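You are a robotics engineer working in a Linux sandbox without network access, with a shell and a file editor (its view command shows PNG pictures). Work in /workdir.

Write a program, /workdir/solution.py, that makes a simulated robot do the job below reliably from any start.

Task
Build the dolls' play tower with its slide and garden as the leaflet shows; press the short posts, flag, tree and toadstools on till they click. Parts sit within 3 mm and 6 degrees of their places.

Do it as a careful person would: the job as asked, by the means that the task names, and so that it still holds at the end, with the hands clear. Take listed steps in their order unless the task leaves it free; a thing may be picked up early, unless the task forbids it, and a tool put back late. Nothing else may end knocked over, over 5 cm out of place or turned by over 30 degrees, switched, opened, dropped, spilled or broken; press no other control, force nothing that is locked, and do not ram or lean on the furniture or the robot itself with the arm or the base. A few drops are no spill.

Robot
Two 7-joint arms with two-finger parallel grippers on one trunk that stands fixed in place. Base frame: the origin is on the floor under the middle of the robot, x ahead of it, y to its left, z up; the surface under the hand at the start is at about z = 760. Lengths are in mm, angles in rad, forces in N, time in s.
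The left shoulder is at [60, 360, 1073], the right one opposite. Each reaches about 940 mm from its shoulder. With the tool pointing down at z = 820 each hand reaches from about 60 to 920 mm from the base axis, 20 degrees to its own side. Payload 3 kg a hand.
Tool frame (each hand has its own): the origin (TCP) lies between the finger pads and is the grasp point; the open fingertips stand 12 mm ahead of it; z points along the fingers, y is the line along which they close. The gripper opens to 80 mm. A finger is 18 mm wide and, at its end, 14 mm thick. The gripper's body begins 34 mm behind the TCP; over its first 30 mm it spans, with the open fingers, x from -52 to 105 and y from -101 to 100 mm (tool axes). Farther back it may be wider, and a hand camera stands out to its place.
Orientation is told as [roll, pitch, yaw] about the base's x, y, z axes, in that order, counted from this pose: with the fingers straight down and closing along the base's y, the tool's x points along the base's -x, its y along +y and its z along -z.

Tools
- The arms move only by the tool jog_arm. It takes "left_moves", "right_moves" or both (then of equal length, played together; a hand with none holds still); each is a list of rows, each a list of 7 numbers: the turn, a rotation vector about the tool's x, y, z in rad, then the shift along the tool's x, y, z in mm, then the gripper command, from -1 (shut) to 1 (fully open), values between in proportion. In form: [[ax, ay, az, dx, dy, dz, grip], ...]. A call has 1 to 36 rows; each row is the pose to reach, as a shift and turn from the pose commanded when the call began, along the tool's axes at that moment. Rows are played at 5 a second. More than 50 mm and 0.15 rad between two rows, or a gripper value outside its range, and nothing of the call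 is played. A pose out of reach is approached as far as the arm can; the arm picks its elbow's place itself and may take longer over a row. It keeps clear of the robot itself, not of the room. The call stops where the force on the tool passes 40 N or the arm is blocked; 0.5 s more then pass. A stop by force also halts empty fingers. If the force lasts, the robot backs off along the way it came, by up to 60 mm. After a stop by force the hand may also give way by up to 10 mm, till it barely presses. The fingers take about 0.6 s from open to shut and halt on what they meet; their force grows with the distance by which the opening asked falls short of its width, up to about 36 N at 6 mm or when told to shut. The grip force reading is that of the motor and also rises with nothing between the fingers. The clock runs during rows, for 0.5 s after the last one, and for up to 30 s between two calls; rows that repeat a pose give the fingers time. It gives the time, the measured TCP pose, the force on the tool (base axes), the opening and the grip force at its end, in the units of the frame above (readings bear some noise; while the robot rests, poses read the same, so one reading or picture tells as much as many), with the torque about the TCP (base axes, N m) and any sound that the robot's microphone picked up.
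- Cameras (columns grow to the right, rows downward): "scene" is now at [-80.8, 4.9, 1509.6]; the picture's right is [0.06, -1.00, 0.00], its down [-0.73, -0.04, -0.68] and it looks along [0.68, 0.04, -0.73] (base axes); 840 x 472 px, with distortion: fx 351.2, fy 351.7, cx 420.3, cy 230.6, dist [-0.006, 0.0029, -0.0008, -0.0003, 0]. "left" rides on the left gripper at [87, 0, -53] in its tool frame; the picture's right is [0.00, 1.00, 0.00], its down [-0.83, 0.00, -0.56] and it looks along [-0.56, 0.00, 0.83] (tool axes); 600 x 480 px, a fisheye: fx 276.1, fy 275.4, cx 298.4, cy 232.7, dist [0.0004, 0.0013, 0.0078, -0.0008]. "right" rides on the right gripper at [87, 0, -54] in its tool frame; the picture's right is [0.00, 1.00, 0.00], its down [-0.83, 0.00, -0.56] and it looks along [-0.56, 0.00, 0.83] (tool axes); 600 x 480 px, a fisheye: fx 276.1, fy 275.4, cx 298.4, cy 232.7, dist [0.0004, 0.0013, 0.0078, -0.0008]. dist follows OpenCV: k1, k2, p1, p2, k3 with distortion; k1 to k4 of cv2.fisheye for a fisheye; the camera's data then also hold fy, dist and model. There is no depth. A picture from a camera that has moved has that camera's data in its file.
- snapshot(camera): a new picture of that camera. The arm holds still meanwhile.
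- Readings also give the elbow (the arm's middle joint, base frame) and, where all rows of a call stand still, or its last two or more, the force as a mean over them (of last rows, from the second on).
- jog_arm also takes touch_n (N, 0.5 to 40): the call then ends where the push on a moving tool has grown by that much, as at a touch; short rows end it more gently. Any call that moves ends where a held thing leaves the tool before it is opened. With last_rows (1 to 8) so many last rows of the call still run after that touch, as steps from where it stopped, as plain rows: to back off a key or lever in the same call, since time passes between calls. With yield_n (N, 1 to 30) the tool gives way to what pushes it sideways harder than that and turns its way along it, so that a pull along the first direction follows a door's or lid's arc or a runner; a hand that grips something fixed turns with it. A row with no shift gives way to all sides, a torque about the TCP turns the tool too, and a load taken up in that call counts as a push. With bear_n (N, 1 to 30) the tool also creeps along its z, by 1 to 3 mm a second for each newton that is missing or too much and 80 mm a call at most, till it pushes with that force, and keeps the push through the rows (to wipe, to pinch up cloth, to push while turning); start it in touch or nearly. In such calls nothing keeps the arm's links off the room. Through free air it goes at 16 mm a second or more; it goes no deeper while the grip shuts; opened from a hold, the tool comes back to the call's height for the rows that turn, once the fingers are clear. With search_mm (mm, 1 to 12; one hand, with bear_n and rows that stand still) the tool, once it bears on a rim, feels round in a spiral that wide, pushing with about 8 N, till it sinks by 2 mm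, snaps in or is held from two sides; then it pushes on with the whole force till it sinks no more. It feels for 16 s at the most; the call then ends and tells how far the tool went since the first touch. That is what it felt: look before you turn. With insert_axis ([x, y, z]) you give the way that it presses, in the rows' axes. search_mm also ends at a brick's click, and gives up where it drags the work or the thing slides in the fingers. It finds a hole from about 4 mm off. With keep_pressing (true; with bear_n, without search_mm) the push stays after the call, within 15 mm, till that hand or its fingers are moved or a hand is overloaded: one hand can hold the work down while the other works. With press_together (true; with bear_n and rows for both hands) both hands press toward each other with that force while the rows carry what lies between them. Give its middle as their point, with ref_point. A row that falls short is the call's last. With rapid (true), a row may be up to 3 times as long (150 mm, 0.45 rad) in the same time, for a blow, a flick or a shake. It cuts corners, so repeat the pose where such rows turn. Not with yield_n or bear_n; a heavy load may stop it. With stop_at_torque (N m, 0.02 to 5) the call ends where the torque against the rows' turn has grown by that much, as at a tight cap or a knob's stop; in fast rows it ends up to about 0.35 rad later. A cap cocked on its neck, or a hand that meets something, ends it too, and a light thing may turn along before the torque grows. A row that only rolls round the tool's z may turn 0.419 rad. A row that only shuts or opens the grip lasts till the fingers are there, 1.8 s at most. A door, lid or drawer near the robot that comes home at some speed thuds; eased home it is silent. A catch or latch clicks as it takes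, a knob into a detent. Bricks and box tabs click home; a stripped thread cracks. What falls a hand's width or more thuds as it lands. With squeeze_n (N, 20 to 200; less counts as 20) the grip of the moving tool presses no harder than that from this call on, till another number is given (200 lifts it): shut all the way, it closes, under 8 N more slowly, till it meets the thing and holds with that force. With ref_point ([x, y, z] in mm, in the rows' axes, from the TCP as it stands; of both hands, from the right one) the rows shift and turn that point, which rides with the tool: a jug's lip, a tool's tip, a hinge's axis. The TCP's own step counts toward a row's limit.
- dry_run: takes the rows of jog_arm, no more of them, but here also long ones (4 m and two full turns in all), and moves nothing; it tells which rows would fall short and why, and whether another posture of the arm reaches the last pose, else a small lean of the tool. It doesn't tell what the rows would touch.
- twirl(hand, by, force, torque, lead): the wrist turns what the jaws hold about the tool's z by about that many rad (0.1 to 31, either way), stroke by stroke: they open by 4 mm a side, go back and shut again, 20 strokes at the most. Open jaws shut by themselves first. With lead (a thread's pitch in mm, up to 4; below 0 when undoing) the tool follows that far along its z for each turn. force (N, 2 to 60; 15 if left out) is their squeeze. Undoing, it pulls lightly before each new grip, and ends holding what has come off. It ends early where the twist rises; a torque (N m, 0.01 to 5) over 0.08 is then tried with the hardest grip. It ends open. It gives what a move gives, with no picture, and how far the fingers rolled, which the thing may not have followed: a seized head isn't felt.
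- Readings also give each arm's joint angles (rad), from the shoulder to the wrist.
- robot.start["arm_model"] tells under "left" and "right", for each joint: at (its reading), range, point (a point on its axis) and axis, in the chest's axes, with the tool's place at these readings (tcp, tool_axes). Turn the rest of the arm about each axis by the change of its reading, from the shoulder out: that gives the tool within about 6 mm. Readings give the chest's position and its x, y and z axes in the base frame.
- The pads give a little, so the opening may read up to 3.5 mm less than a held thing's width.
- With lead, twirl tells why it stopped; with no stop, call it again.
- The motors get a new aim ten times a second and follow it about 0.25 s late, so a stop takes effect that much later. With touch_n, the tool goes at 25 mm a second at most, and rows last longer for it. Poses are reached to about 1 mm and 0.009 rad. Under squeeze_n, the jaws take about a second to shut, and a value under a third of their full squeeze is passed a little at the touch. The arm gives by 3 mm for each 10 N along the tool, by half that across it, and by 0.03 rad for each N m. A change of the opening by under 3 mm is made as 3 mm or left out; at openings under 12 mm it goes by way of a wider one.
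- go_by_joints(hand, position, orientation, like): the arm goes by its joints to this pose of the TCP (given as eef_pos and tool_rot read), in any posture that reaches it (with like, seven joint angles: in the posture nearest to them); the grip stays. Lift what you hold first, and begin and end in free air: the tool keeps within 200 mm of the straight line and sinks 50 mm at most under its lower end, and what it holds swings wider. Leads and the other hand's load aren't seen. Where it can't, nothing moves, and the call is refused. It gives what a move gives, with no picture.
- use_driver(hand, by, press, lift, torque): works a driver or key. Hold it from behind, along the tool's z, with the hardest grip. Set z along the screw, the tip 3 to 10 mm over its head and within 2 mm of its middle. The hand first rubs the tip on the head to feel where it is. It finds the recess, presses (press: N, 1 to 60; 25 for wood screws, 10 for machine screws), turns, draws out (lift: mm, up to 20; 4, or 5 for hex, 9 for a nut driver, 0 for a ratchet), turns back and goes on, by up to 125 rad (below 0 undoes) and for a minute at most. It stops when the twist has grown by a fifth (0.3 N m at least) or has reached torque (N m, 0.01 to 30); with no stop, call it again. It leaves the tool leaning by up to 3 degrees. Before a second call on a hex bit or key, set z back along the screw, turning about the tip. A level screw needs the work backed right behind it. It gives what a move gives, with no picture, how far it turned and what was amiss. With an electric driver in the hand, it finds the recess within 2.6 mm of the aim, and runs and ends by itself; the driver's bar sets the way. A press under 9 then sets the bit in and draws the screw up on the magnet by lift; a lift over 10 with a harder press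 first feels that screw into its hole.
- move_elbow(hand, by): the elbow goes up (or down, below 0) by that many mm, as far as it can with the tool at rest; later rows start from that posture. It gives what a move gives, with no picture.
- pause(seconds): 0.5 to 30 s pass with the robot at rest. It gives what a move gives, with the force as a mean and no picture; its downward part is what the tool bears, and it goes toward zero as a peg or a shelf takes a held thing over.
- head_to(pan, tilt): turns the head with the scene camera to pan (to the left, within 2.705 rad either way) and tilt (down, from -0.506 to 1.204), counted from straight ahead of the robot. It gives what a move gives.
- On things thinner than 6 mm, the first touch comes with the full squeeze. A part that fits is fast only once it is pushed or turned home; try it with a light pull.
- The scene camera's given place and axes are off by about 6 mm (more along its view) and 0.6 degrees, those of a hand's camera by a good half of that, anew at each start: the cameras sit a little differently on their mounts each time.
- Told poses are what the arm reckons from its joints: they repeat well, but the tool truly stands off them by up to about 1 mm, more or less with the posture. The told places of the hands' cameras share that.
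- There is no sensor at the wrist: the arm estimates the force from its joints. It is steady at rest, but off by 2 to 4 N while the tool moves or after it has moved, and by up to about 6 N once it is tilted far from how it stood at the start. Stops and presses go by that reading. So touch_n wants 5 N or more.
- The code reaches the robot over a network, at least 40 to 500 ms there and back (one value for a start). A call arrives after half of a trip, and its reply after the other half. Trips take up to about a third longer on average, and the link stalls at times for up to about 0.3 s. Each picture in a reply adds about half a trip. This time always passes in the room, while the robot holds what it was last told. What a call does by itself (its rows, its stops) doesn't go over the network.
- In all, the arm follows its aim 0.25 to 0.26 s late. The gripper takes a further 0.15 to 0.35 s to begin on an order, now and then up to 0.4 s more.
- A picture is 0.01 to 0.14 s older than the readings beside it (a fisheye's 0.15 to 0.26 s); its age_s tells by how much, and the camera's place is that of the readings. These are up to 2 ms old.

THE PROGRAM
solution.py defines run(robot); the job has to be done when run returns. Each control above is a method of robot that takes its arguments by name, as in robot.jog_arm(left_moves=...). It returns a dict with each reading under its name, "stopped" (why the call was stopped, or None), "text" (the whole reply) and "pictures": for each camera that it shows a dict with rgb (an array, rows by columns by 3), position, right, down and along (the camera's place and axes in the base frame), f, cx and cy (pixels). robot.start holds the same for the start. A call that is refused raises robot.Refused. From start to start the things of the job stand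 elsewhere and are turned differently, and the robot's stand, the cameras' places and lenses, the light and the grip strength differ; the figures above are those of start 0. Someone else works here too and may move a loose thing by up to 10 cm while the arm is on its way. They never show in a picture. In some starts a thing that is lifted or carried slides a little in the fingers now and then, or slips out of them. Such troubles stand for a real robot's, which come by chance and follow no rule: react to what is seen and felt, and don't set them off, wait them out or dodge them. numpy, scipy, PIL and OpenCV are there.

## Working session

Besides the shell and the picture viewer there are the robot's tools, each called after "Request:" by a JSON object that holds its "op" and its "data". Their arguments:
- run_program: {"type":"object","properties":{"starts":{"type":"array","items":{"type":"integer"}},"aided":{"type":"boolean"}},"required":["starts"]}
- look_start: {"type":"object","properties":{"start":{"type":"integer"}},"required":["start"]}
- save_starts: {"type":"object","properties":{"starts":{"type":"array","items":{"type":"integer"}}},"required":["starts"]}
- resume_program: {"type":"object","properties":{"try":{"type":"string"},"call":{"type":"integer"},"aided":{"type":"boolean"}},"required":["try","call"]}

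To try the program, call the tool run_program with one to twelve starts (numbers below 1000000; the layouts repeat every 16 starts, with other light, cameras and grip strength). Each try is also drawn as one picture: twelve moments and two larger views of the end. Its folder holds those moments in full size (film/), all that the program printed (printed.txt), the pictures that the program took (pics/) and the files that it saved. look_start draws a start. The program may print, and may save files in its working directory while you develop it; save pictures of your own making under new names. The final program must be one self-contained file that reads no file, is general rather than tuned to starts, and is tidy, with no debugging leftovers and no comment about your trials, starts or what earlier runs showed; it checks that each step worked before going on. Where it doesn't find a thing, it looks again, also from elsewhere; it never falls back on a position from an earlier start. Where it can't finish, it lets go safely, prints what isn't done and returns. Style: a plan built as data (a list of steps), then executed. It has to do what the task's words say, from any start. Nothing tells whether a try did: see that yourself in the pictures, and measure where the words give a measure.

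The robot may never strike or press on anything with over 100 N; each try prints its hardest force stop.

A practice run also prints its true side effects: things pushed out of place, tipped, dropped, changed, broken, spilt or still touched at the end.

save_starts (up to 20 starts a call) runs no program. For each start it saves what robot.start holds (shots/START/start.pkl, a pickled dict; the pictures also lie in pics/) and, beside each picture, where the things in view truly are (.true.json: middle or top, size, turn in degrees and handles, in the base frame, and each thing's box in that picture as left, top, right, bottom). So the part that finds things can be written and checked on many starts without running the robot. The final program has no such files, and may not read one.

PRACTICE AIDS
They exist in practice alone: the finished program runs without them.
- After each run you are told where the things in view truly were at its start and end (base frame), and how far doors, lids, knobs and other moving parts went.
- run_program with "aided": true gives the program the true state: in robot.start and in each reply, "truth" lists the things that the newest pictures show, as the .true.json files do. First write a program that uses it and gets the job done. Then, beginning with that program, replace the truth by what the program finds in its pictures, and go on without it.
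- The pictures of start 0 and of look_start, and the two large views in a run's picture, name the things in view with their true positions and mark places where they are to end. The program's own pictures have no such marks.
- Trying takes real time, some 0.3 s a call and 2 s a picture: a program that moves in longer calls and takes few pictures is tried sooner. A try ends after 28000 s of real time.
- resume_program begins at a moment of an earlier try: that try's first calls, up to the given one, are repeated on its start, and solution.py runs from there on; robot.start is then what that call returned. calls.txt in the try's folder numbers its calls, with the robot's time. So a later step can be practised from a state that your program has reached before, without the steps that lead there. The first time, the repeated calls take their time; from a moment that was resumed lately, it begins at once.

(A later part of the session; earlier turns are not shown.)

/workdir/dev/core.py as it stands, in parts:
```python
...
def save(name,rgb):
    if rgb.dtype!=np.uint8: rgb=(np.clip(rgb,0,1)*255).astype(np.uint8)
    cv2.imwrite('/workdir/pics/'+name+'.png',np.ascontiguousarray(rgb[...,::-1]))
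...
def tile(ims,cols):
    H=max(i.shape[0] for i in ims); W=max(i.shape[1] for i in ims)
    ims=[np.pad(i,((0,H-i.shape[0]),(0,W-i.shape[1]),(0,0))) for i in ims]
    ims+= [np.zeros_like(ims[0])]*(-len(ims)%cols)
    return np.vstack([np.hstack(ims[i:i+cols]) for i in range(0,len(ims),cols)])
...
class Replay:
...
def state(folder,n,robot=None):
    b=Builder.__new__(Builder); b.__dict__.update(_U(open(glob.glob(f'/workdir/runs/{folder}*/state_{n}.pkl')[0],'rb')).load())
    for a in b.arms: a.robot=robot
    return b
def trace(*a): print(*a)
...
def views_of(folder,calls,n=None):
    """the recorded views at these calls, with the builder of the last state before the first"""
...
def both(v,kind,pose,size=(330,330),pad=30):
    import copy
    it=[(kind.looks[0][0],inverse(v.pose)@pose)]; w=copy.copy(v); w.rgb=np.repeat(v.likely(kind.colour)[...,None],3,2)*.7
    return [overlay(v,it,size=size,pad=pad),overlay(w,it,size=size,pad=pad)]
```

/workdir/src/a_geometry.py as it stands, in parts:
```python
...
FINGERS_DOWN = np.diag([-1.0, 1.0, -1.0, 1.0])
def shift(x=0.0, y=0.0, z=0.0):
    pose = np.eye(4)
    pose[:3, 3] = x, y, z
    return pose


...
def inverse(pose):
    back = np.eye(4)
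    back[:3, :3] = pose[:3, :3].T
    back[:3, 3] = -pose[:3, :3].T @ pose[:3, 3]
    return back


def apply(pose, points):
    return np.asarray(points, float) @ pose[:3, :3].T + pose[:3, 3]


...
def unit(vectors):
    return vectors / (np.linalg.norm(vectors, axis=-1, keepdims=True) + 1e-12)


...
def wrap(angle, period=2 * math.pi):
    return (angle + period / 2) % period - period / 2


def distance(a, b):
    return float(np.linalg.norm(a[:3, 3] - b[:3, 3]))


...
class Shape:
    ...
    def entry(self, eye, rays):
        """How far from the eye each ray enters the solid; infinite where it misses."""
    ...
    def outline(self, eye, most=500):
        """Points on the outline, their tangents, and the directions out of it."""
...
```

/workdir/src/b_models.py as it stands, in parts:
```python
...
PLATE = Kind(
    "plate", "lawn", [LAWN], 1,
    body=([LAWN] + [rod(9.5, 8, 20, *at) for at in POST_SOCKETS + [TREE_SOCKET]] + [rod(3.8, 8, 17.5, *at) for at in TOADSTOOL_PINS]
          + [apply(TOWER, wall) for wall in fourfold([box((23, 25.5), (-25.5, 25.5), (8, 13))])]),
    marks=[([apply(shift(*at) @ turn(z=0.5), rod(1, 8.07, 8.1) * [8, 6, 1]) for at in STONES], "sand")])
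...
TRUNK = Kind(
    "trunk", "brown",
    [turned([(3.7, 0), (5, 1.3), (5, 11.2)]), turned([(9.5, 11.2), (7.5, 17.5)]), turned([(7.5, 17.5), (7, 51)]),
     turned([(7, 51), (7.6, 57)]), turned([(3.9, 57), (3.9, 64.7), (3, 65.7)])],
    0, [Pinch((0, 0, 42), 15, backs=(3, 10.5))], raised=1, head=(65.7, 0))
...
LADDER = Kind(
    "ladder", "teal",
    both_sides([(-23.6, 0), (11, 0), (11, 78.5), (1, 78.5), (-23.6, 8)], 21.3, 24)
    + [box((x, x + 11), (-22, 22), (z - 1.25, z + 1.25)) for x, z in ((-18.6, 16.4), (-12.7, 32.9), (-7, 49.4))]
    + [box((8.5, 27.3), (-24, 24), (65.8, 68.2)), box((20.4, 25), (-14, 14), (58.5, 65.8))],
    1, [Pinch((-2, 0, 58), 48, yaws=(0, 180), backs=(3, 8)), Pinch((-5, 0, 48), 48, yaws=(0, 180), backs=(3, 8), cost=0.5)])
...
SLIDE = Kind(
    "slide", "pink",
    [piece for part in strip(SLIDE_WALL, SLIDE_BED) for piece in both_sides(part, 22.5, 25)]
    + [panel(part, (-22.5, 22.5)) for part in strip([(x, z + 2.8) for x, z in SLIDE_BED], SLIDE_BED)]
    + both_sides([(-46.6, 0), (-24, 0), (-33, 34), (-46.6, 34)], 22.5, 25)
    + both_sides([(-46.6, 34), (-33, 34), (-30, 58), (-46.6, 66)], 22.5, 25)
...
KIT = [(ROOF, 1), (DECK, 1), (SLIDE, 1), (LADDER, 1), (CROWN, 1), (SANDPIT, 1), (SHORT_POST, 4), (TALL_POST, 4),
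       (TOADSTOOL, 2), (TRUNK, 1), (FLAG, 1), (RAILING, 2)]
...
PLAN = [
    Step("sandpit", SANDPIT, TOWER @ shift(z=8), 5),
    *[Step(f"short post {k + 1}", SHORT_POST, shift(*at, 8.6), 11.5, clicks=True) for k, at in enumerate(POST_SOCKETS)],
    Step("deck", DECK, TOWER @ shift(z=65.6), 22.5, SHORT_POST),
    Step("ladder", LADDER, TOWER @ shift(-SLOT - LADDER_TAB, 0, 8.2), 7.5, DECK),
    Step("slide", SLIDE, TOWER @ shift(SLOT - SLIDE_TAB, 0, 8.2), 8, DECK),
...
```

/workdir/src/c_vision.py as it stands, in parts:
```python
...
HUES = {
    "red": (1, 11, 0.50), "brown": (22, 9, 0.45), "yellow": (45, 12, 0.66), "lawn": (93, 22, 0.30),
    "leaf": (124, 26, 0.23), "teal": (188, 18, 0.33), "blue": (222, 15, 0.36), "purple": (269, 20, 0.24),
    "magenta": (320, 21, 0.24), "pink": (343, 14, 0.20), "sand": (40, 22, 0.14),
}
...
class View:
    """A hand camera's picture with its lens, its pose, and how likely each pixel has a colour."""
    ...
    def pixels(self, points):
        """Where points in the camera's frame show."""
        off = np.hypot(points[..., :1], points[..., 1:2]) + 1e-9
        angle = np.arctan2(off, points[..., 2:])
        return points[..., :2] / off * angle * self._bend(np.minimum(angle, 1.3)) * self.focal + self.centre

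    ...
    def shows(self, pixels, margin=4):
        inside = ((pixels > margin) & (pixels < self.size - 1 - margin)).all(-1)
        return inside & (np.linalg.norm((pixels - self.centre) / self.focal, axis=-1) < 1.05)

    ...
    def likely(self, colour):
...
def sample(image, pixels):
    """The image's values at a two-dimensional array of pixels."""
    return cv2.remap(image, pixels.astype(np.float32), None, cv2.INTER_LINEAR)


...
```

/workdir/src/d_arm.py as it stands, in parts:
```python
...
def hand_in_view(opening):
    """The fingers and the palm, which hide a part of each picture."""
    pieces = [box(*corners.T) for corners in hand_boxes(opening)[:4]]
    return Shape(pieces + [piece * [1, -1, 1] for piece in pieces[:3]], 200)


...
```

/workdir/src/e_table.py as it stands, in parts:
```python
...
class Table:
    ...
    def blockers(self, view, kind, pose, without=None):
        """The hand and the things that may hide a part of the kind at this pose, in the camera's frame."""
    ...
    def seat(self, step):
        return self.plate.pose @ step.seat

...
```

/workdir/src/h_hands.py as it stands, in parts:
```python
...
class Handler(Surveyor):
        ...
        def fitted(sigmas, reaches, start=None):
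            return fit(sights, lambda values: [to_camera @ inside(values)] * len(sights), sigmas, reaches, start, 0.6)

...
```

Request:
{"op": "run_program", "data": {"starts": [1,2,3,5], "aided": true}}

```text
start 1: the program ran to its end; ended at 1888 s after 731 calls; force stops 0; side effects: none; picture: runs/016_start1/film.png
truly, at the start (base frame, mm): tower lawn plate middle [692.0, -23.0, 770.0], turned -167.0 degrees; toy sandpit middle [757.0, -304.0, 773.0], turned -88.0 degrees; tall post middle [597.0, 305.0, 808.0], turned -91.0 degrees; tall post middle [597.0, 261.0, 808.0], turned -91.0 degrees; tall post middle [596.0, 217.0, 808.0], turned -91.0 degrees; tall post middle [596.0, 173.0, 808.0], turned -91.0 degrees; tower deck middle [685.0, 268.0, 776.0], turned -91.0 degrees; slide chute middle [846.0, -257.0, 804.0], turned -88.0 degrees; toy ladder middle [754.0, -214.0, 804.0], turned 92.0 degrees; toy railing middle [684.0, 174.0, 787.0], turned -1.0 degrees; toy railing middle [822.0, 172.0, 787.0], turned -1.0 degrees; tower roof middle [823.0, 264.0, 794.0], turned -91.0 degrees; short post middle [552.0, 306.0, 804.0], turned -91.0 degrees; short post middle [552.0, 262.0, 804.0], turned -91.0 degrees; short post middle [551.0, 218.0, 804.0], turned -91.0 degrees; short post middle [551.0, 174.0, 804.0], turned -91.0 degrees
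truly, at the end (base frame, mm): tower lawn plate middle [685.0, -22.0, 770.0], turned -167.0 degrees; toy sandpit middle [726.0, -34.0, 777.0], turned -167.0 degrees; tall post middle [697.0, -83.0, 878.0], turned -167.0 degrees; tall post middle [679.0, -5.0, 878.0], turned -166.0 degrees; tall post middle [756.0, 13.0, 878.0], turned -61.0 degrees; tall post middle [775.0, -64.0, 878.0], turned -74.0 degrees; tower deck middle [727.0, -35.0, 829.0], turned 103.0 degrees; slide chute middle [628.0, -58.0, 808.0], turned -167.0 degrees; toy ladder middle [788.0, -21.0, 808.0], turned 13.0 degrees; toy railing middle [717.0, 7.0, 847.0], turned -166.0 degrees; toy railing middle [736.0, -77.0, 847.0], turned 13.0 degrees; tower roof middle [726.0, -35.0, 944.0], turned -166.0 degrees; short post middle [697.0, -83.0, 809.0], turned -78.0 degrees; short post middle [679.0, -5.0, 809.0], turned -62.0 degrees; short post middle [775.0, -64.0, 809.0], turned -78.0 degrees; short post middle [756.0, 13.0, 809.0], turned -152.0 degrees
sandpit: not where it was: trunk
sandpit: not where it was: trunk
ladder: the part is not seen between the fingers
ladder: the part is not seen between the fingers
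ladder: the hand met something
slide: the part is not seen between the fingers
slide: the part is not seen between the fingers
slide: the part is not seen between the fingers
slide: not where it was: slide
trunk: the trunk does not sit in its place
toadstool 1: stopped in row 5 (left hand): the held thing left the tool; the commanded pose is now the measured one
Stopped: the toadstool is not to be found
Not done: toadstool 2, crown
calls 731 real s 2180 cpu s 132

start 2: the program ran to its end; ended at 1659 s after 696 calls; force stops 0; side effects: none; picture: runs/016_start2/film.png
truly, at the start (base frame, mm): tower lawn plate middle [557.0, 105.0, 770.0], turned 161.0 degrees; toy sandpit middle [772.0, -177.0, 773.0], turned -87.0 degrees; tall post middle [600.0, 404.0, 808.0], turned -90.0 degrees; tall post middle [600.0, 360.0, 808.0], turned -90.0 degrees; tall post middle [600.0, 316.0, 808.0], turned -90.0 degrees; tall post middle [600.0, 272.0, 808.0], turned -90.0 degrees; tower deck middle [688.0, 368.0, 776.0], turned -90.0 degrees; slide chute middle [859.0, -128.0, 804.0], turned -87.0 degrees; toy ladder middle [767.0, -87.0, 804.0], turned 93.0 degrees; toy railing middle [688.0, 274.0, 787.0], turned 0.0 degrees; toy railing middle [826.0, 274.0, 787.0], turned 0.0 degrees; tower roof middle [826.0, 366.0, 794.0], turned -90.0 degrees; short post middle [555.0, 404.0, 804.0], turned -90.0 degrees; short post middle [555.0, 360.0, 804.0], turned -90.0 degrees; short post middle [555.0, 316.0, 804.0], turned -90.0 degrees; short post middle [555.0, 272.0, 804.0], turned -90.0 degrees
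truly, at the end (base frame, mm): tower lawn plate middle [557.0, 107.0, 770.0], turned 161.0 degrees; toy sandpit middle [586.0, 74.0, 777.0], turned 161.0 degrees; tall post middle [535.0, 49.0, 878.0], turned -168.0 degrees; tall post middle [561.0, 126.0, 878.0], turned -78.0 degrees; tall post middle [637.0, 100.0, 878.0], turned -94.0 degrees; tall post middle [612.0, 24.0, 878.0], turned -76.0 degrees; tower deck middle [586.0, 75.0, 829.0], turned 71.0 degrees; slide chute middle [490.0, 108.0, 808.0], turned 161.0 degrees; toy ladder middle [645.0, 55.0, 808.0], turned -19.0 degrees; toy railing middle [599.0, 116.0, 847.0], turned 161.0 degrees; toy railing middle [572.0, 35.0, 847.0], turned -19.0 degrees; tower roof middle [590.0, 85.0, 948.0], turned 170.0 degrees; short post middle [535.0, 49.0, 809.0], turned -91.0 degrees; short post middle [561.0, 125.0, 809.0], turned 12.0 degrees; short post middle [611.0, 24.0, 809.0], turned -122.0 degrees; short post middle [637.0, 100.0, 809.0], turned -124.0 degrees
ladder: the part is not seen between the fingers
ladder: the part is not seen between the fingers
ladder: the part is not seen between the fingers
ladder: the part is not seen between the fingers
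flag: the flag does not sit in its place
flag: not where it was: crown
flag: the flag does not sit in its place
Stopped: the flag is not to be found
Not done: flag, toadstool 1, toadstool 2, crown
calls 696 real s 2005 cpu s 147

start 3: the program ran to its end; ended at 2621 s after 1053 calls; force stops 0; side effects: none; picture: runs/016_start3/film.png
truly, at the start (base frame, mm): tower lawn plate middle [706.0, -9.0, 770.0], turned -24.0 degrees; toy sandpit middle [766.0, -303.0, 773.0], turned -88.0 degrees; tall post middle [621.0, 301.0, 808.0], turned -90.0 degrees; tall post middle [621.0, 257.0, 808.0], turned -90.0 degrees; tall post middle [621.0, 213.0, 808.0], turned -90.0 degrees; tall post middle [621.0, 169.0, 808.0], turned -90.0 degrees; tower deck middle [709.0, 265.0, 776.0], turned -90.0 degrees; slide chute middle [854.0, -255.0, 804.0], turned -88.0 degrees; toy ladder middle [762.0, -213.0, 804.0], turned 92.0 degrees; toy railing middle [709.0, 171.0, 787.0], turned 0.0 degrees; toy railing middle [847.0, 170.0, 787.0], turned 0.0 degrees; tower roof middle [847.0, 262.0, 794.0], turned -90.0 degrees; short post middle [576.0, 301.0, 804.0], turned -90.0 degrees; short post middle [576.0, 257.0, 804.0], turned -90.0 degrees; short post middle [576.0, 213.0, 804.0], turned -90.0 degrees; short post middle [576.0, 169.0, 804.0], turned -90.0 degrees
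truly, at the end (base frame, mm): tower lawn plate middle [705.0, -5.0, 770.0], turned -25.0 degrees; toy sandpit middle [679.0, 31.0, 777.0], turned 156.0 degrees; tall post middle [732.0, 51.0, 878.0], turned -176.0 degrees; tall post middle [699.0, -22.0, 878.0], turned 139.0 degrees; tall post middle [660.0, 84.0, 878.0], turned -53.0 degrees; tall post middle [626.0, 12.0, 878.0], turned -82.0 degrees; tower deck middle [680.0, 31.0, 829.0], turned 65.0 degrees; slide chute middle [772.0, -10.0, 808.0], turned -24.0 degrees; toy ladder middle [622.0, 58.0, 808.0], turned 155.0 degrees; toy railing middle [662.0, -8.0, 847.0], turned 155.0 degrees; toy railing middle [697.0, 70.0, 847.0], turned -25.0 degrees; tower roof middle [679.0, 31.0, 944.0], turned -115.0 degrees; short post middle [699.0, -22.0, 809.0], turned -145.0 degrees; short post middle [732.0, 51.0, 809.0], turned -84.0 degrees; short post middle [659.0, 84.0, 809.0], turned -84.0 degrees; short post middle [626.0, 12.0, 809.0], turned -99.0 degrees
sandpit: not where it was: trunk
short post 2: not where it was: deck
short post 4: not where it was: deck
short post 4: the arm fell short
ladder: not where it was: ladder
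trunk: the trunk does not sit in its place
trunk: not where it was: trunk
trunk: not where it was: trunk
trunk: not where it was: trunk
trunk: not where it was: trunk
trunk: not where it was: trunk
trunk: not where it was: trunk
trunk: not where it was: trunk
trunk: not where it was: trunk
trunk: not where it was: trunk
trunk: not where it was: trunk
trunk: not where it was: trunk
trunk: not where it was: trunk
trunk: not where it was: trunk
trunk: not where it was: trunk
trunk: the trunk does not show clearly
Stopped: trunk did not work
Not done: trunk, flag, toadstool 1, toadstool 2, crown
calls 1053 real s 2620 cpu s 231

start 5: the program ran to its end; ended at 1534 s after 711 calls; force stops 0; side effects: none; picture: runs/016_start5/film.png
truly, at the start (base frame, mm): tower lawn plate middle [630.0, -26.0, 770.0], turned 2.0 degrees; toy sandpit middle [819.0, -310.0, 773.0], turned -84.0 degrees; tall post middle [651.0, 247.0, 808.0], turned -89.0 degrees; tall post middle [652.0, 203.0, 808.0], turned -89.0 degrees; tall post middle [653.0, 159.0, 808.0], turned -89.0 degrees; tall post middle [653.0, 115.0, 808.0], turned -89.0 degrees; tower deck middle [740.0, 213.0, 776.0], turned -89.0 degrees; slide chute middle [903.0, -256.0, 804.0], turned -84.0 degrees; toy ladder middle [809.0, -220.0, 804.0], turned 96.0 degrees; toy railing middle [741.0, 119.0, 787.0], turned 1.0 degrees; toy railing middle [879.0, 121.0, 787.0], turned 1.0 degrees; tower roof middle [878.0, 213.0, 794.0], turned -89.0 degrees; short post middle [606.0, 246.0, 804.0], turned -89.0 degrees; short post middle [607.0, 202.0, 804.0], turned -89.0 degrees; short post middle [608.0, 158.0, 804.0], turned -89.0 degrees; short post middle [608.0, 114.0, 804.0], turned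 -89.0 degrees
truly, at the end (base frame, mm): tower lawn plate middle [629.0, -29.0, 770.0], turned 3.0 degrees; toy sandpit middle [589.0, -9.0, 777.0], turned -177.0 degrees; tall post middle [628.0, 33.0, 878.0], turned -176.0 degrees; tall post middle [548.0, 28.0, 878.0], turned -71.0 degrees; tall post middle [552.0, -52.0, 878.0], turned -86.0 degrees; tall post middle [632.0, -47.0, 878.0], turned -158.0 degrees; tower deck middle [590.0, -9.0, 829.0], turned 3.0 degrees; slide chute middle [691.0, -3.0, 808.0], turned 4.0 degrees; toy ladder middle [528.0, -13.0, 808.0], turned -177.0 degrees; toy railing middle [593.0, -52.0, 847.0], turned -177.0 degrees; toy railing middle [588.0, 33.0, 847.0], turned -177.0 degrees; tower roof middle [590.0, -9.0, 944.0], turned -87.0 degrees; short post middle [632.0, -47.0, 809.0], turned -100.0 degrees; short post middle [627.0, 33.0, 809.0], turned -146.0 degrees; short post middle [548.0, 28.0, 809.0], turned -70.0 degrees; short post middle [552.0, -52.0, 809.0], turned -69.0 degrees
slide: the slide does not show clearly
slide: not where it was: railing
railing 1: the railing does not show clearly
trunk: the trunk does not sit in its place
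toadstool 2: not where it was: toadstool
The play tower is built.
calls 711 real s 1972 cpu s 166
```

```bash
cd /workdir; cat > dev/tr.py <<'E'
# prints the trace of a run between two calls, with the true pose of a named thing at each snapshot
from core import *
import re
def truths(R,n):
    t=R.log[n-1][2].get('truth') if isinstance(R.log[n-1][2],dict) else None
    return t or []
if __name__=='__main__':
    R=Replay(sys.argv[1]); 
    k=[i for i,l in enumerate(R.log) if l[0]=='snapshot'][20]; t=R.log[k][2].get('truth'); print(type(t), str(t)[:900])
E
cd dev; python tr.py 016_start1; cd ..; grep -n "TROUBLE\|SLID\|search\|moved\|locate\|still" runs/016_start1/trace.txt | cut -d: -f2- | cut -c1-210 | head -60
```

```text
<class 'list'> [{'name': 'tower lawn plate', 'centre': [692.0, -23.0, 770.0], 'size': [260.0, 170.0, 20.0], 'yaw': -167.0, 'tilt': 0, 'foot_top_z': [760.0, 780.0]}, {'name': 'toy sandpit', 'centre': [757.0, -304.0, 773.0], 'size': [44.0, 44.0, 18.0], 'yaw': -88.0, 'tilt': 0, 'foot_top_z': [764.0, 782.0]}, {'name': 'tall post', 'centre': [597.0, 305.0, 808.0], 'size': [17.0, 17.0, 89.0], 'yaw': -91.0, 'tilt': 0, 'foot_top_z': [764.0, 853.0]}, {'name': 'tall post', 'centre': [597.0, 261.0, 808.0], 'size': [17.0, 17.0, 89.0], 'yaw': -91.0, 'tilt': 0, 'foot_top_z': [764.0, 853.0]}, {'name': 'tall post', 'centre': [596.0, 217.0, 808.0], 'size': [17.0, 17.0, 89.0], 'yaw': -91.0, 'tilt': 0, 'foot_top_z': [764.0, 853.0]}, {'name': 'tall post', 'centre': [596.0, 173.0, 808.0], 'size': [17.0, 17.0, 89.0], 'yaw': -91.0, 'tilt': 0, 'foot_top_z': [764.0, 853.0]}, {'name': 'tower deck', 'centre': [685.0, 268.0, 776.
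[48] TROUBLE not where it was: trunk
[56] still there trunk
[58] TROUBLE not where it was: trunk
[66] still there trunk
[75] hold [-0.4 -0.1  0.2] [ 0.  -0.2  0.1] 0.71 0.77 484 [-1.7 -0.1  0.2] [-0.  -1.3  0.1] 0.65 0.77 443 SLID
[161] hold [ 0.6 -0.2 -0.1] [ 0.3 -1.1  0. ] 0.85 0.99 243 [ 1.8 -0.2 -1.2] [ 0.3 -1.9  0. ] 0.88 0.99 257 SLID
[230] hold [ 0.4 -0.   0.3] [ 0.  -0.2  0.3] 0.22 0.29 228 [0.8 0.  1.3] [ 0.3 -2.1  0.4] 0.24 0.32 245 SLID
[230] TROUBLE the part is not seen between the fingers
[238] TROUBLE the part is not seen between the fingers
[244] TROUBLE the hand met something
[291] hold [ 0.1  0.2 -0.3] [ 0.1 -0.1  0.5] 0.31 0.44 111 [ 1.8  0.3 -1.9] [ 0.3 -0.3  0.1] 0.32 0.46 110 SLID
[291] TROUBLE the part is not seen between the fingers
[297] TROUBLE the part is not seen between the fingers
[303] TROUBLE the part is not seen between the fingers
[319] moved slide [-7.74 -0.77 -1.97] 0.0 0.85 4
[319] TROUBLE not where it was: slide
[330] hold [-2.3  0.1  1.8] [-0.   0.   0.2] 0.67 0.99 195 [-5.6 -0.4  4.3] [0.  1.3 0.6] 0.75 0.92 306 SLID
[354] hold [ 0.5  0.4 -0.1] [ 0.  -0.2 -0.6] 0.52 0.85 102 [-0.7 -0.  -8.2] [ 0.2 -0.  -0.2] 0.78 0.97 207 SLID
[356] hold [-0.2  0.   0.1] [ 0.  -0.1  0.1] 0.91 0.98 307 [-1.4  0.1  1.9] [-0.1 -0.5 -0.1] 0.94 0.99 341 SLID
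[524] hold [ 0.1 -0.  -0.1] [-0. -0. -0.] 0.23 0.39 44 [ 0.2 -0.  -9.9] [ 0.1 -0.9  0. ] 0.85 0.93 202 SLID
[543] TROUBLE the trunk does not sit in its place
[553] locate trunk
[561] locate trunk
[569] still there trunk
[604] TROUBLE stopped in row 5 (left hand): the held thing left the tool; the commanded pose is now the measured one
[614] locate toadstool
[622] locate toadstool
[630] locate toadstool
[636] locate toadstool
[644] locate toadstool
[650] locate toadstool
[693] locate toadstool
[701] locate toadstool
[709] locate toadstool
[715] locate toadstool
[723] locate toadstool
[729] locate toadstool
```

```bash
cd /workdir/dev; cat > tr.py <<'E'
# true place of the held part in the tool's frame, call by call; prints the changes within each hold
from core import *
NAMES={'toy sandpit':'sandpit','tower deck':'deck','slide chute':'slide','toy ladder':'ladder','toy railing':'railing','tower roof':'roof'}
def tool(rep,a):
    p=shift(*rep[f'{a}_eef_pos']); p[:3,:3]=Rotation.from_euler('xyz',rep[f'{a}_tool_rot']).as_matrix()@FINGERS_DOWN[:3,:3]; return p
def holds(R):
    cur=None
    for n,(nm,kw,rep) in enumerate(R.log,1):
        if not isinstance(rep,dict): continue
        if nm=='jog_arm':
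            a='left' if 'left_moves' in kw else 'right'; g=kw[a+'_moves'][-1][6]
            if g==-1 and rep[a+'_width']>1 and not cur: cur=dict(arm=a,n=n,rows=[],name=None)
            if cur and a==cur['arm'] and (g>-1 or rep[a+'_width']<1): yield cur; cur=None
            if cur and a==cur['arm']: cur['T']=tool(rep,a); cur['w']=rep[a+'_width']
        if cur and rep.get('truth'):
            T=cur['T']; c=[t for t in rep['truth'] if 'centre' in t and cur['name'] in(None,t['name']) and 'plate' not in t['name']]
            if c:
                t=min(c,key=lambda t:np.linalg.norm(np.array(t['centre'])-T[:3,3]))
                if np.linalg.norm(np.array(t['centre'])-T[:3,3])<70:
                    cur['name']=t['name']; cur['rows'].append((n,apply(inverse(T),t['centre']),t.get('tilt'),np.array(t['centre']),nm,cur['w']))
if __name__=='__main__':
  for f in sys.argv[1:]:
    R=Replay(f); print(f)
    for h in holds(R):
        r=h['rows']; out=[]
        for p,q in zip(r,r[1:]):
            if np.linalg.norm(p[1]-q[1])>2.2 or abs(p[2]-q[2])>3: out.append(f"[{q[0]}{q[4][0]}] {(q[1]-p[1]).round(0)} tilt {p[2]}>{q[2]}")
        if out: print(' ',h['n'],h['name'],'|',' '.join(out)[:260])
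E
python tr.py 016_start1 016_start2 016_start3 016_start5
```

```text
016_start1
  351 toy railing | [352j] [1. 0. 9.] tilt 0>0
  577 tower roof | [583j] [ 1. -0. -9.] tilt 0>0 [588j] [  4.  -1. -13.] tilt 0>1
016_start2
  221 toy ladder | [233j] [ 0. -1.  0.] tilt 2>6 [239j] [-0. -0.  1.] tilt 6>2 [247j] [ 0.  1. -0.] tilt 6>2
  261 toy ladder | [267j] [-0. -0. -1.] tilt 1>7 [273j] [ 0. -0.  0.] tilt 7>3
  321 slide chute | [323j] [ 0. -1. -0.] tilt 13>1
  537 tower roof | [543j] [ -2.  -0. -11.] tilt 0>0 [547j] [ -0.  -1. -12.] tilt 0>0
  566 tower roof | [583j] [ 3.  1. -1.] tilt 0>6
016_start3
  265 slide chute | [284j] [-0.  1.  2.] tilt 6>3
016_start5
  253 slide chute | [255j] [1. 0. 0.] tilt 13>1 [269j] [-1. -1.  2.] tilt 1>4
  520 tower roof | [526j] [ -3.  -0. -10.] tilt 0>0 [529j] [ -0.  -0. -11.] tilt 0>0 [531j] [-0.  0. -4.] tilt 0>0
  613 toy railing | [617j] [ -1.  -1. -36.] tilt 0>0 [619j] [ -3.   0. -10.] tilt 0>0 [623j] [-2. -0. -5.] tilt 0>0 [626j] [1. 1. 6.] tilt 0>0 [627j] [-2. -0. -5.] tilt 0>0 [628j] [ 5. -1.  5.] tilt 0>0 [629j] [-3.  0. -5.] tilt 0>0 [630j] [1. 2. 6.] tilt 0>0 [633j] [-3.  0. -5.]
```

```bash
cd /workdir/dev; cat > t31.py <<'E'
from core import *
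def crop(f,c,kind,held=False,size=(250,250),where=None):
    b,(v,)=views_of(f,[c])
    if held:
        w=v.rgb[130:400,165:435][::-1,::-1]; l=v.likely(kind.colour)[130:400,165:435][::-1,::-1]
        return [cv2.resize((np.clip(w,0,1)*255).astype(np.uint8),size),cv2.resize((np.repeat(l[...,None],3,2)*180).astype(np.uint8),size)]
    ps=[p.pose for p in b.table.parts if p.kind is kind] if where is None else [b.table.seat([s for s in PLAN if s.name==where][0])]
    return both(v,kind,min(ps,key=lambda p:np.linalg.norm(p[:3,3]-v.tool[:3,3])),size=size,pad=18)
if __name__=='__main__':
    ims=crop('016_start1',48,TRUNK)+crop('016_start1',230,LADDER,True)+crop('016_start1',291,SLIDE,True)+crop('016_start1',541,TRUNK,where='trunk')+crop('016_start1',543,TRUNK,where='trunk')
    ims+=crop('016_start2',226,LADDER,True)
    os.system("grep -n 'trunk\|TROUBLE' ../runs/016_start3/trace.txt | cut -d: -f2- | cut -c1-170 | head -32; grep  'TROUBLE' ../runs/016_start[25]/trace.txt | cut -c14-170")
    save('v',tile(ims,6))
E
python t31.py 2>&1 | grep -v Warn
```

```text
  os.system("grep -n 'trunk\|TROUBLE' ../runs/016_start3/trace.txt | cut -d: -f2- | cut -c1-170 | head -32; grep  'TROUBLE' ../runs/016_start[25]/trace.txt | cut -c14-170")
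[48] unsure trunk 0.54 0.41 133 6
[48] TROUBLE not where it was: trunk
[56] still there trunk
[58] unsure trunk 0.55 0.52 132 6
[124] TROUBLE not where it was: deck
[180] TROUBLE not where it was: deck
[198] TROUBLE the arm fell short
[231] TROUBLE not where it was: ladder
[445] state trunk
[445] == trunk trunk right 0 0 (0, 0, 42) 0.7
[470] placed trunk [ 0.19 -0.56  0.75] [-0.44  0.49 -0.11] 0.43 0.53 150 plate [704.95  -4.21 760.  ]
[476] placed trunk [ 0.04 -0.05  0.13] [ 0.18  0.11 -0.03] 0.31 0.36 134 plate [704.96  -3.96 760.  ]
[476] TROUBLE the trunk does not sit in its place
[484] locate trunk
[490] locate trunk
[496] locate trunk
[502] locate trunk
[510] still there trunk
[510] == trunk trunk right 6 8 (0, 0, 42) 1.1
[514] unsure trunk 0.31 0.41 163 6
[514] TROUBLE not where it was: trunk
[522] locate trunk
[528] locate trunk
[534] locate trunk
[540] locate trunk
[548] still there trunk
[548] == trunk trunk right 10 0 (0, 0, 42) 1.0
[552] unsure trunk 0.24 0.43 143 5
[552] TROUBLE not where it was: trunk
[560] locate trunk
[566] locate trunk
[572] locate trunk
tart2/trace.txt:[226] TROUBLE the part is not seen between the fingers
tart2/trace.txt:[234] TROUBLE the part is not seen between the fingers
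tart2/trace.txt:[242] TROUBLE the part is not seen between the fingers
tart2/trace.txt:[268] TROUBLE the part is not seen between the fingers
tart2/trace.txt:[558] TROUBLE the flag does not sit in its place
tart2/trace.txt:[569] TROUBLE not where it was: crown
tart2/trace.txt:[597] TROUBLE the flag does not sit in its place
tart5/trace.txt:[239] TROUBLE the slide does not show clearly
tart5/trace.txt:[256] TROUBLE not where it was: railing
tart5/trace.txt:[291] TROUBLE the railing does not show clearly
tart5/trace.txt:[484] TROUBLE the trunk does not sit in its place
tart5/trace.txt:[599] TROUBLE not where it was: toadstool
```

View /workdir/pics/v.png

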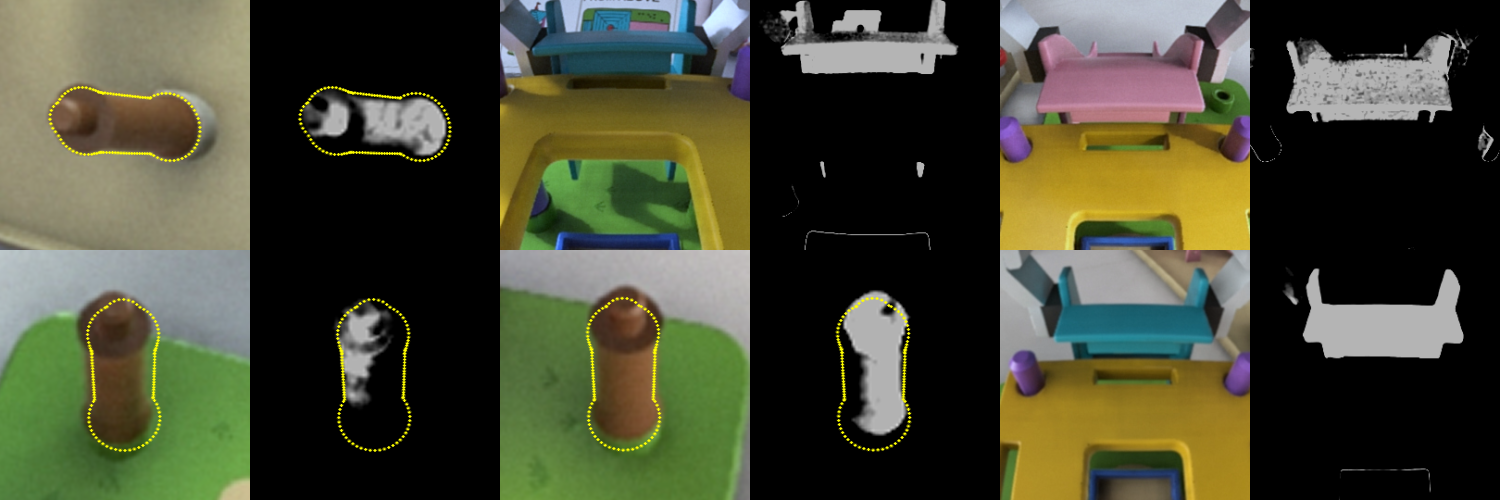

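```bash
cd /workdir/dev; cat > col1.py <<'E'
# gathers raw colours just inside and outside the outlines of parts whose poses are known
from core import *
import core
core.trace=lambda *a:None
def gather_colours(folder):
    R=Replay(folder); ns=sorted(int(f.split('state_')[1][:-4]) for f in glob.glob(f'/workdir/runs/{folder}*/state_*.pkl')); out=[]; whites={'left':[],'right':[]}
    for a,z in zip(ns,ns[1:]):
        calls=[c for c in range(a+1,z+1) if R.log[c-1][0]=='snapshot'][:8]
        if not calls: continue
        b=state(folder,a); nb=state(folder,z)
        for c in calls:
            nm,k,rep=R.log[c-1]; arm=[x for x in b.arms if x.name==k['camera']][0]; p=rep['pictures'][arm.name]; raw=cv2.imdecode(p['rgb'],1)
            w=next((r[arm.name+'_width'] for _,_,r in R.log[c-1::-1] if isinstance(r,dict) and arm.name+'_width' in r),80.)
            v=View({**p,'rgb':raw},arm); v.tool=v.told@inverse(arm.camera); v.hand=hand_in_view(w)
            white=np.median(raw[-40:-10,200:-200].reshape(-1,3),0); whites[arm.name].append(white)
            g=[kk[arm.name+'_moves'][-1][6] for nn,kk,_ in R.log[:c] if nn=='jog_arm' and arm.name+'_moves' in kk][-1]
            if g==-1: continue
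            img=cv2.GaussianBlur(raw.astype(np.float32),(0,0),.7)
            for t,q in zip(b.table.things,nb.table.things):
                if t.lost or q.lost or distance(t.pose,q.pose)>5 or np.linalg.norm(t.middle-v.pose[:3,3])>330: continue
                pose,r=b.table.fitted([v],t.kind,t.pose,(2,2,1,.003,.003,.03),(4,2),t)
                if r.sought<60: continue
                T=inverse(v.pose)@pose; sh=t.kind.looks[0][0]; pts,_,o=sh.outline(inverse(T)[:3,3],60); s=apply(T,pts); o=o@T[:3,:3].T; d=np.linalg.norm(s,axis=1); rays=unit(s); keep=v.shows(v.pixels(s))
                rin,rout=unit(rays-o*3/276),unit(rays+o*3.5/276); B=inverse(T); keep&=np.isfinite(sh.entry(B[:3,3],rin@B[:3,:3].T))&np.isfinite(sh.entry(B[:3,3],unit(rays-o*5/276)@B[:3,:3].T))
                for ob,op in b.table.blockers(v,t.kind,pose,t):
                    B=inverse(op)
                    for e in(-.02,0,.02): keep&=ob.entry(B[:3,3],unit(rays+e*o)@B[:3,:3].T)>d-1
                if keep.sum()>5: out.append((t.kind.name,arm.name,c,white,sample(img,v.pixels(rin[keep])[None])[0],sample(img,v.pixels(rout[keep])[None])[0],r.share))
    start={a:np.median(np.asarray(R.start['pictures'][a]['rgb'])[-40:-10,200:-200].reshape(-1,3),0) for a in whites}
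    return out,whites,start
if __name__=='__main__':
    for f in sys.argv[1:]:
        o=gather_colours(f); pickle.dump(o,open(f'/tmp/col_{f}.pkl','wb'))
        for a,w in o[1].items():
            w=np.array(w); print(f,a,'start',o[2][a]/o[2][a].mean(),o[2][a].mean().round(),'r/g',np.percentile(w[:,0]/w[:,1],[2,50,98]),'b/g',np.percentile(w[:,2]/w[:,1],[2,50,98]),'lum',np.percentile(w.mean(1),[2,50,98]).round())
E
(python col1.py 016_start1 016_start2 015_start0 015_start4 &  python col1.py 016_start3 016_start5 015_start7; wait)
```

```text
016_start3 left start [1.03 1.02 0.95] 166.0 r/g [0.99 1.01 1.05] b/g [0.88 0.93 0.95] lum [132. 187. 220.]
016_start3 right start [1.06 1.02 0.93] 151.0 r/g [1.03 1.06 1.16] b/g [0.82 0.88 0.92] lum [111. 126. 143.]
016_start5 left start [1.07 1.   0.93] 123.0 r/g [1.02 1.04 1.12] b/g [0.87 0.93 0.95] lum [114. 191. 235.]
016_start5 right start [1.07 1.   0.94] 130.0 r/g [1.02 1.07 1.14] b/g [0.87 0.93 0.96] lum [108. 129. 231.]
015_start7 left start [0.98 1.   1.02] 184.0 r/g [0.94 0.97 1.03] b/g [0.97 1.01 1.02] lum [127. 167. 223.]
015_start7 right start [0.96 1.   1.05] 184.0 r/g [0.92 0.96 1.04] b/g [0.93 1.03 1.05] lum [141. 178. 220.]
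016_start1 left start [1.07 0.99 0.94] 151.0 r/g [1.05 1.08 1.13] b/g [0.86 0.94 0.97] lum [119. 176. 229.]
016_start1 right start [1.06 0.99 0.95] 131.0 r/g [0.99 1.1  1.18] b/g [0.76 0.93 0.98] lum [ 99. 141. 200.]
016_start2 left start [1.04 0.99 0.97] 162.0 r/g [1.02 1.04 1.07] b/g [0.92 0.97 0.98] lum [108. 172. 220.]
016_start2 right start [1.02 0.99 0.99] 146.0 r/g [1.01 1.03 1.1 ] b/g [0.97 0.99 1.  ] lum [107. 193. 221.]
015_start0 left start [1.04 1.   0.95] 170.0 r/g [1.01 1.03 1.06] b/g [0.92 0.95 0.96] lum [139. 189. 244.]
015_start0 right start [1.07 1.   0.93] 174.0 r/g [1.03 1.06 1.14] b/g [0.87 0.91 0.94] lum [116. 146. 179.]
015_start4 left start [0.98 0.99 1.03] 170.0 r/g [0.96 0.99 1.02] b/g [1.   1.03 1.04] lum [145. 196. 254.]
015_start4 right start [0.98 0.98 1.04] 147.0 r/g [0.96 0.99 1.07] b/g [0.93 1.04 1.07] lum [103. 133. 209.]
```

```bash
cd /workdir/dev; cat > col2.py <<'E'
from core import *
def load(mode):
    D={}
    for f in sorted(glob.glob('/tmp/col_*.pkl')):
        out,whites,start=pickle.load(open(f,'rb'))
        for name,a,c,white,inn,outs,share in out:
            w={'pic':white,'start':start[a],'none':np.ones(3)}[mode]; g=w.mean()/w
            for key,x in(('in',inn),('out',outs)):
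                D.setdefault((name,key),{}).setdefault((f[9:-4],a),[]).append(cv2.cvtColor((x*g/255).astype(np.float32)[None],cv2.COLOR_RGB2HSV)[0])
    return {k:{s:np.vstack(x) for s,x in v.items()} for k,v in D.items()}
if __name__=='__main__':
  np.set_printoptions(precision=2,suppress=True)
  DD={m:load(m) for m in('pic','start')}
  for kind in [k for k,_ in KIT]+[PLATE]:
    for m,D in DD.items():
        if (kind.name,'in') not in D: continue
        per=D[kind.name,'in']; x=np.vstack([v[np.random.default_rng(0).integers(0,len(v),1000)] for v in per.values() if len(v)>100]); mid=HUES.get(kind.colour,(0,))[0]
        h=wrap(x[:,0]-mid,360)+mid; meds=[np.median(wrap(v[:,0]-mid,360)+mid) for v in per.values() if len(v)>100]
        print(f'{kind.name:11s}{m:6s}n{len(meds):3d} hue',np.percentile(h,[2,10,50,90,98]).round(),f'cam {min(meds):.0f}..{max(meds):.0f} sat',np.percentile(x[:,1],[2,10,50,90,98]),'val',np.percentile(x[:,2],[2,50,98]),HUES.get(kind.colour,'') if m=='pic' else '')
E
python col2.py
```

```text
roof       pic   n 10 hue [184. 187. 190. 193. 198.] cam 189..191 sat [0.24 0.46 0.66 0.74 0.77] val [0.29 0.58 1.04] (188, 18, 0.33)
roof       start n 10 hue [183. 186. 189. 191. 196.] cam 188..191 sat [0.24 0.45 0.65 0.74 0.77] val [0.28 0.57 1.04] 
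deck       pic   n 12 hue [-33.  37.  44.  49. 188.] cam 44..46 sat [0.13 0.43 0.75 0.83 0.89] val [0.29 0.62 0.95] (45, 12, 0.66)
deck       start n 12 hue [-23.  37.  44.  49. 188.] cam 43..46 sat [0.17 0.44 0.76 0.83 0.89] val [0.29 0.63 0.95] 
slide      pic   n 13 hue [318. 335. 345. 366. 414.] cam 338..353 sat [0.18 0.24 0.31 0.4  0.54] val [0.24 0.56 0.9 ] (343, 14, 0.2)
slide      start n 13 hue [322. 340. 347. 368. 415.] cam 341..355 sat [0.2  0.27 0.33 0.41 0.54] val [0.25 0.57 0.9 ] 
ladder     pic   n 10 hue [158. 180. 189. 193. 314.] cam 186..191 sat [0.35 0.5  0.69 0.78 0.83] val [0.2  0.47 0.88] (188, 18, 0.33)
ladder     start n 10 hue [155. 179. 188. 191. 314.] cam 186..190 sat [0.34 0.5  0.69 0.77 0.83] val [0.19 0.47 0.88] 
crown      pic   n 13 hue [ 33.  98. 124. 133. 142.] cam 122..127 sat [0.29 0.42 0.52 0.6  0.63] val [0.18 0.35 0.73] (124, 26, 0.23)
crown      start n 13 hue [ 33.  95. 124. 130. 133.] cam 120..127 sat [0.28 0.41 0.52 0.6  0.64] val [0.18 0.35 0.73] 
sandpit    pic   n 13 hue [ 45.  94. 219. 225. 343.] cam 207..221 sat [0.31 0.38 0.63 0.72 0.84] val [0.14 0.46 0.85] (222, 15, 0.36)
sandpit    start n 13 hue [ 45.  94. 218. 224. 347.] cam 205..220 sat [0.32 0.39 0.62 0.71 0.84] val [0.14 0.45 0.83] 
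short post pic   n 14 hue [ 93. 250. 269. 338. 406.] cam 267..272 sat [0.12 0.3  0.48 0.6  0.82] val [0.2  0.52 0.93] (269, 20, 0.24)
short post start n 14 hue [ 93. 252. 270. 342. 406.] cam 267..272 sat [0.12 0.29 0.47 0.59 0.82] val [0.2  0.52 0.91] 
tall post  pic   n 14 hue [189. 310. 321. 333. 342.] cam 317..323 sat [0.25 0.41 0.49 0.55 0.74] val [0.24 0.53 0.9 ] (320, 21, 0.24)
tall post  start n 14 hue [189. 314. 322. 334. 342.] cam 320..324 sat [0.24 0.41 0.48 0.55 0.74] val [0.24 0.53 0.9 ] 
toadstool  pic   n 14 hue [-4. -0.  2.  5.  8.] cam 1..2 sat [0.19 0.38 0.69 0.74 0.77] val [0.32 0.57 0.88] (1, 11, 0.5)
toadstool  start n 14 hue [-2.  0.  2.  5.  8.] cam 1..3 sat [0.23 0.4  0.69 0.75 0.77] val [0.32 0.58 0.92] 
trunk      pic   n  9 hue [19. 22. 26. 35. 97.] cam 23..28 sat [0.19 0.41 0.52 0.62 0.67] val [0.22 0.36 0.58] (22, 9, 0.45)
trunk      start n  9 hue [19. 21. 24. 34. 95.] cam 23..28 sat [0.22 0.44 0.55 0.63 0.68] val [0.22 0.36 0.6 ] 
flag       pic   n  9 hue [-7. -1.  3.  6. 10.] cam -0..4 sat [0.19 0.6  0.71 0.77 0.79] val [0.27 0.48 0.81] (1, 11, 0.5)
flag       start n  9 hue [-5. -0.  3.  6. 10.] cam 1..4 sat [0.25 0.61 0.72 0.77 0.8 ] val [0.28 0.49 0.83] 
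railing    pic   n 12 hue [-171. -119.   32.   55.  137.] cam 24..36 sat [0.01 0.03 0.08 0.19 0.74] val [0.27 0.59 0.96] 
railing    start n 12 hue [-171.    2.   39.   58.  101.] cam 28..44 sat [0.02 0.04 0.1  0.2  0.74] val [0.28 0.59 0.96] 
plate      pic   n 14 hue [ 47.  89.  93.  98. 111.] cam 91..95 sat [0.28 0.47 0.57 0.62 0.66] val [0.23 0.53 0.83] (93, 22, 0.3)
plate      start n 14 hue [ 47.  89.  93.  96. 101.] cam 90..94 sat [0.29 0.48 0.58 0.62 0.66] val [0.23 0.54 0.84] 
```

```bash
cd /workdir/dev; cat > col3.py <<'E'
from col2 import *
D=load('start'); ims=[]
for name,lo in(('trunk',-20),('slide',-70),('deck',-10),('toadstool',-60),('ladder',130),('sandpit',160),('short post',220),('tall post',-100)):
    H=[]
    for key in('in','out'):
        x=np.vstack([v[np.random.default_rng(0).integers(0,len(v),4000)] for v in D[name,key].values() if len(v)>100])
        h=np.histogram2d(x[:,1],(x[:,0]-lo)%360,(50,60),((0,1),(0,120)))[0]; H.append(np.clip(np.log1p(h)/5.5,0,1)[::-1])
    im=cv2.resize((np.dstack([H[1],H[0],H[1]*.6])*255).astype(np.uint8),(360,300),interpolation=cv2.INTER_NEAREST)
    for k in range(0,120,20): im[::5,k*3]=150; cv2.putText(im,str(lo+k),(k*3+2,296),0,.4,(255,255,255),1)
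    for k in(.2,.4,.6,.8): im[int(300-300*k),::5]=150; cv2.putText(im,str(k),(2,int(298-300*k)),0,.4,(255,255,255),1)
    cv2.putText(im,name,(200,15),0,.5,(255,255,0),1); im[:,-1]=255; im[-1]=255; ims.append(im)
save('v',tile(ims,4))
E
python col3.py
```

```text
(no output)
```

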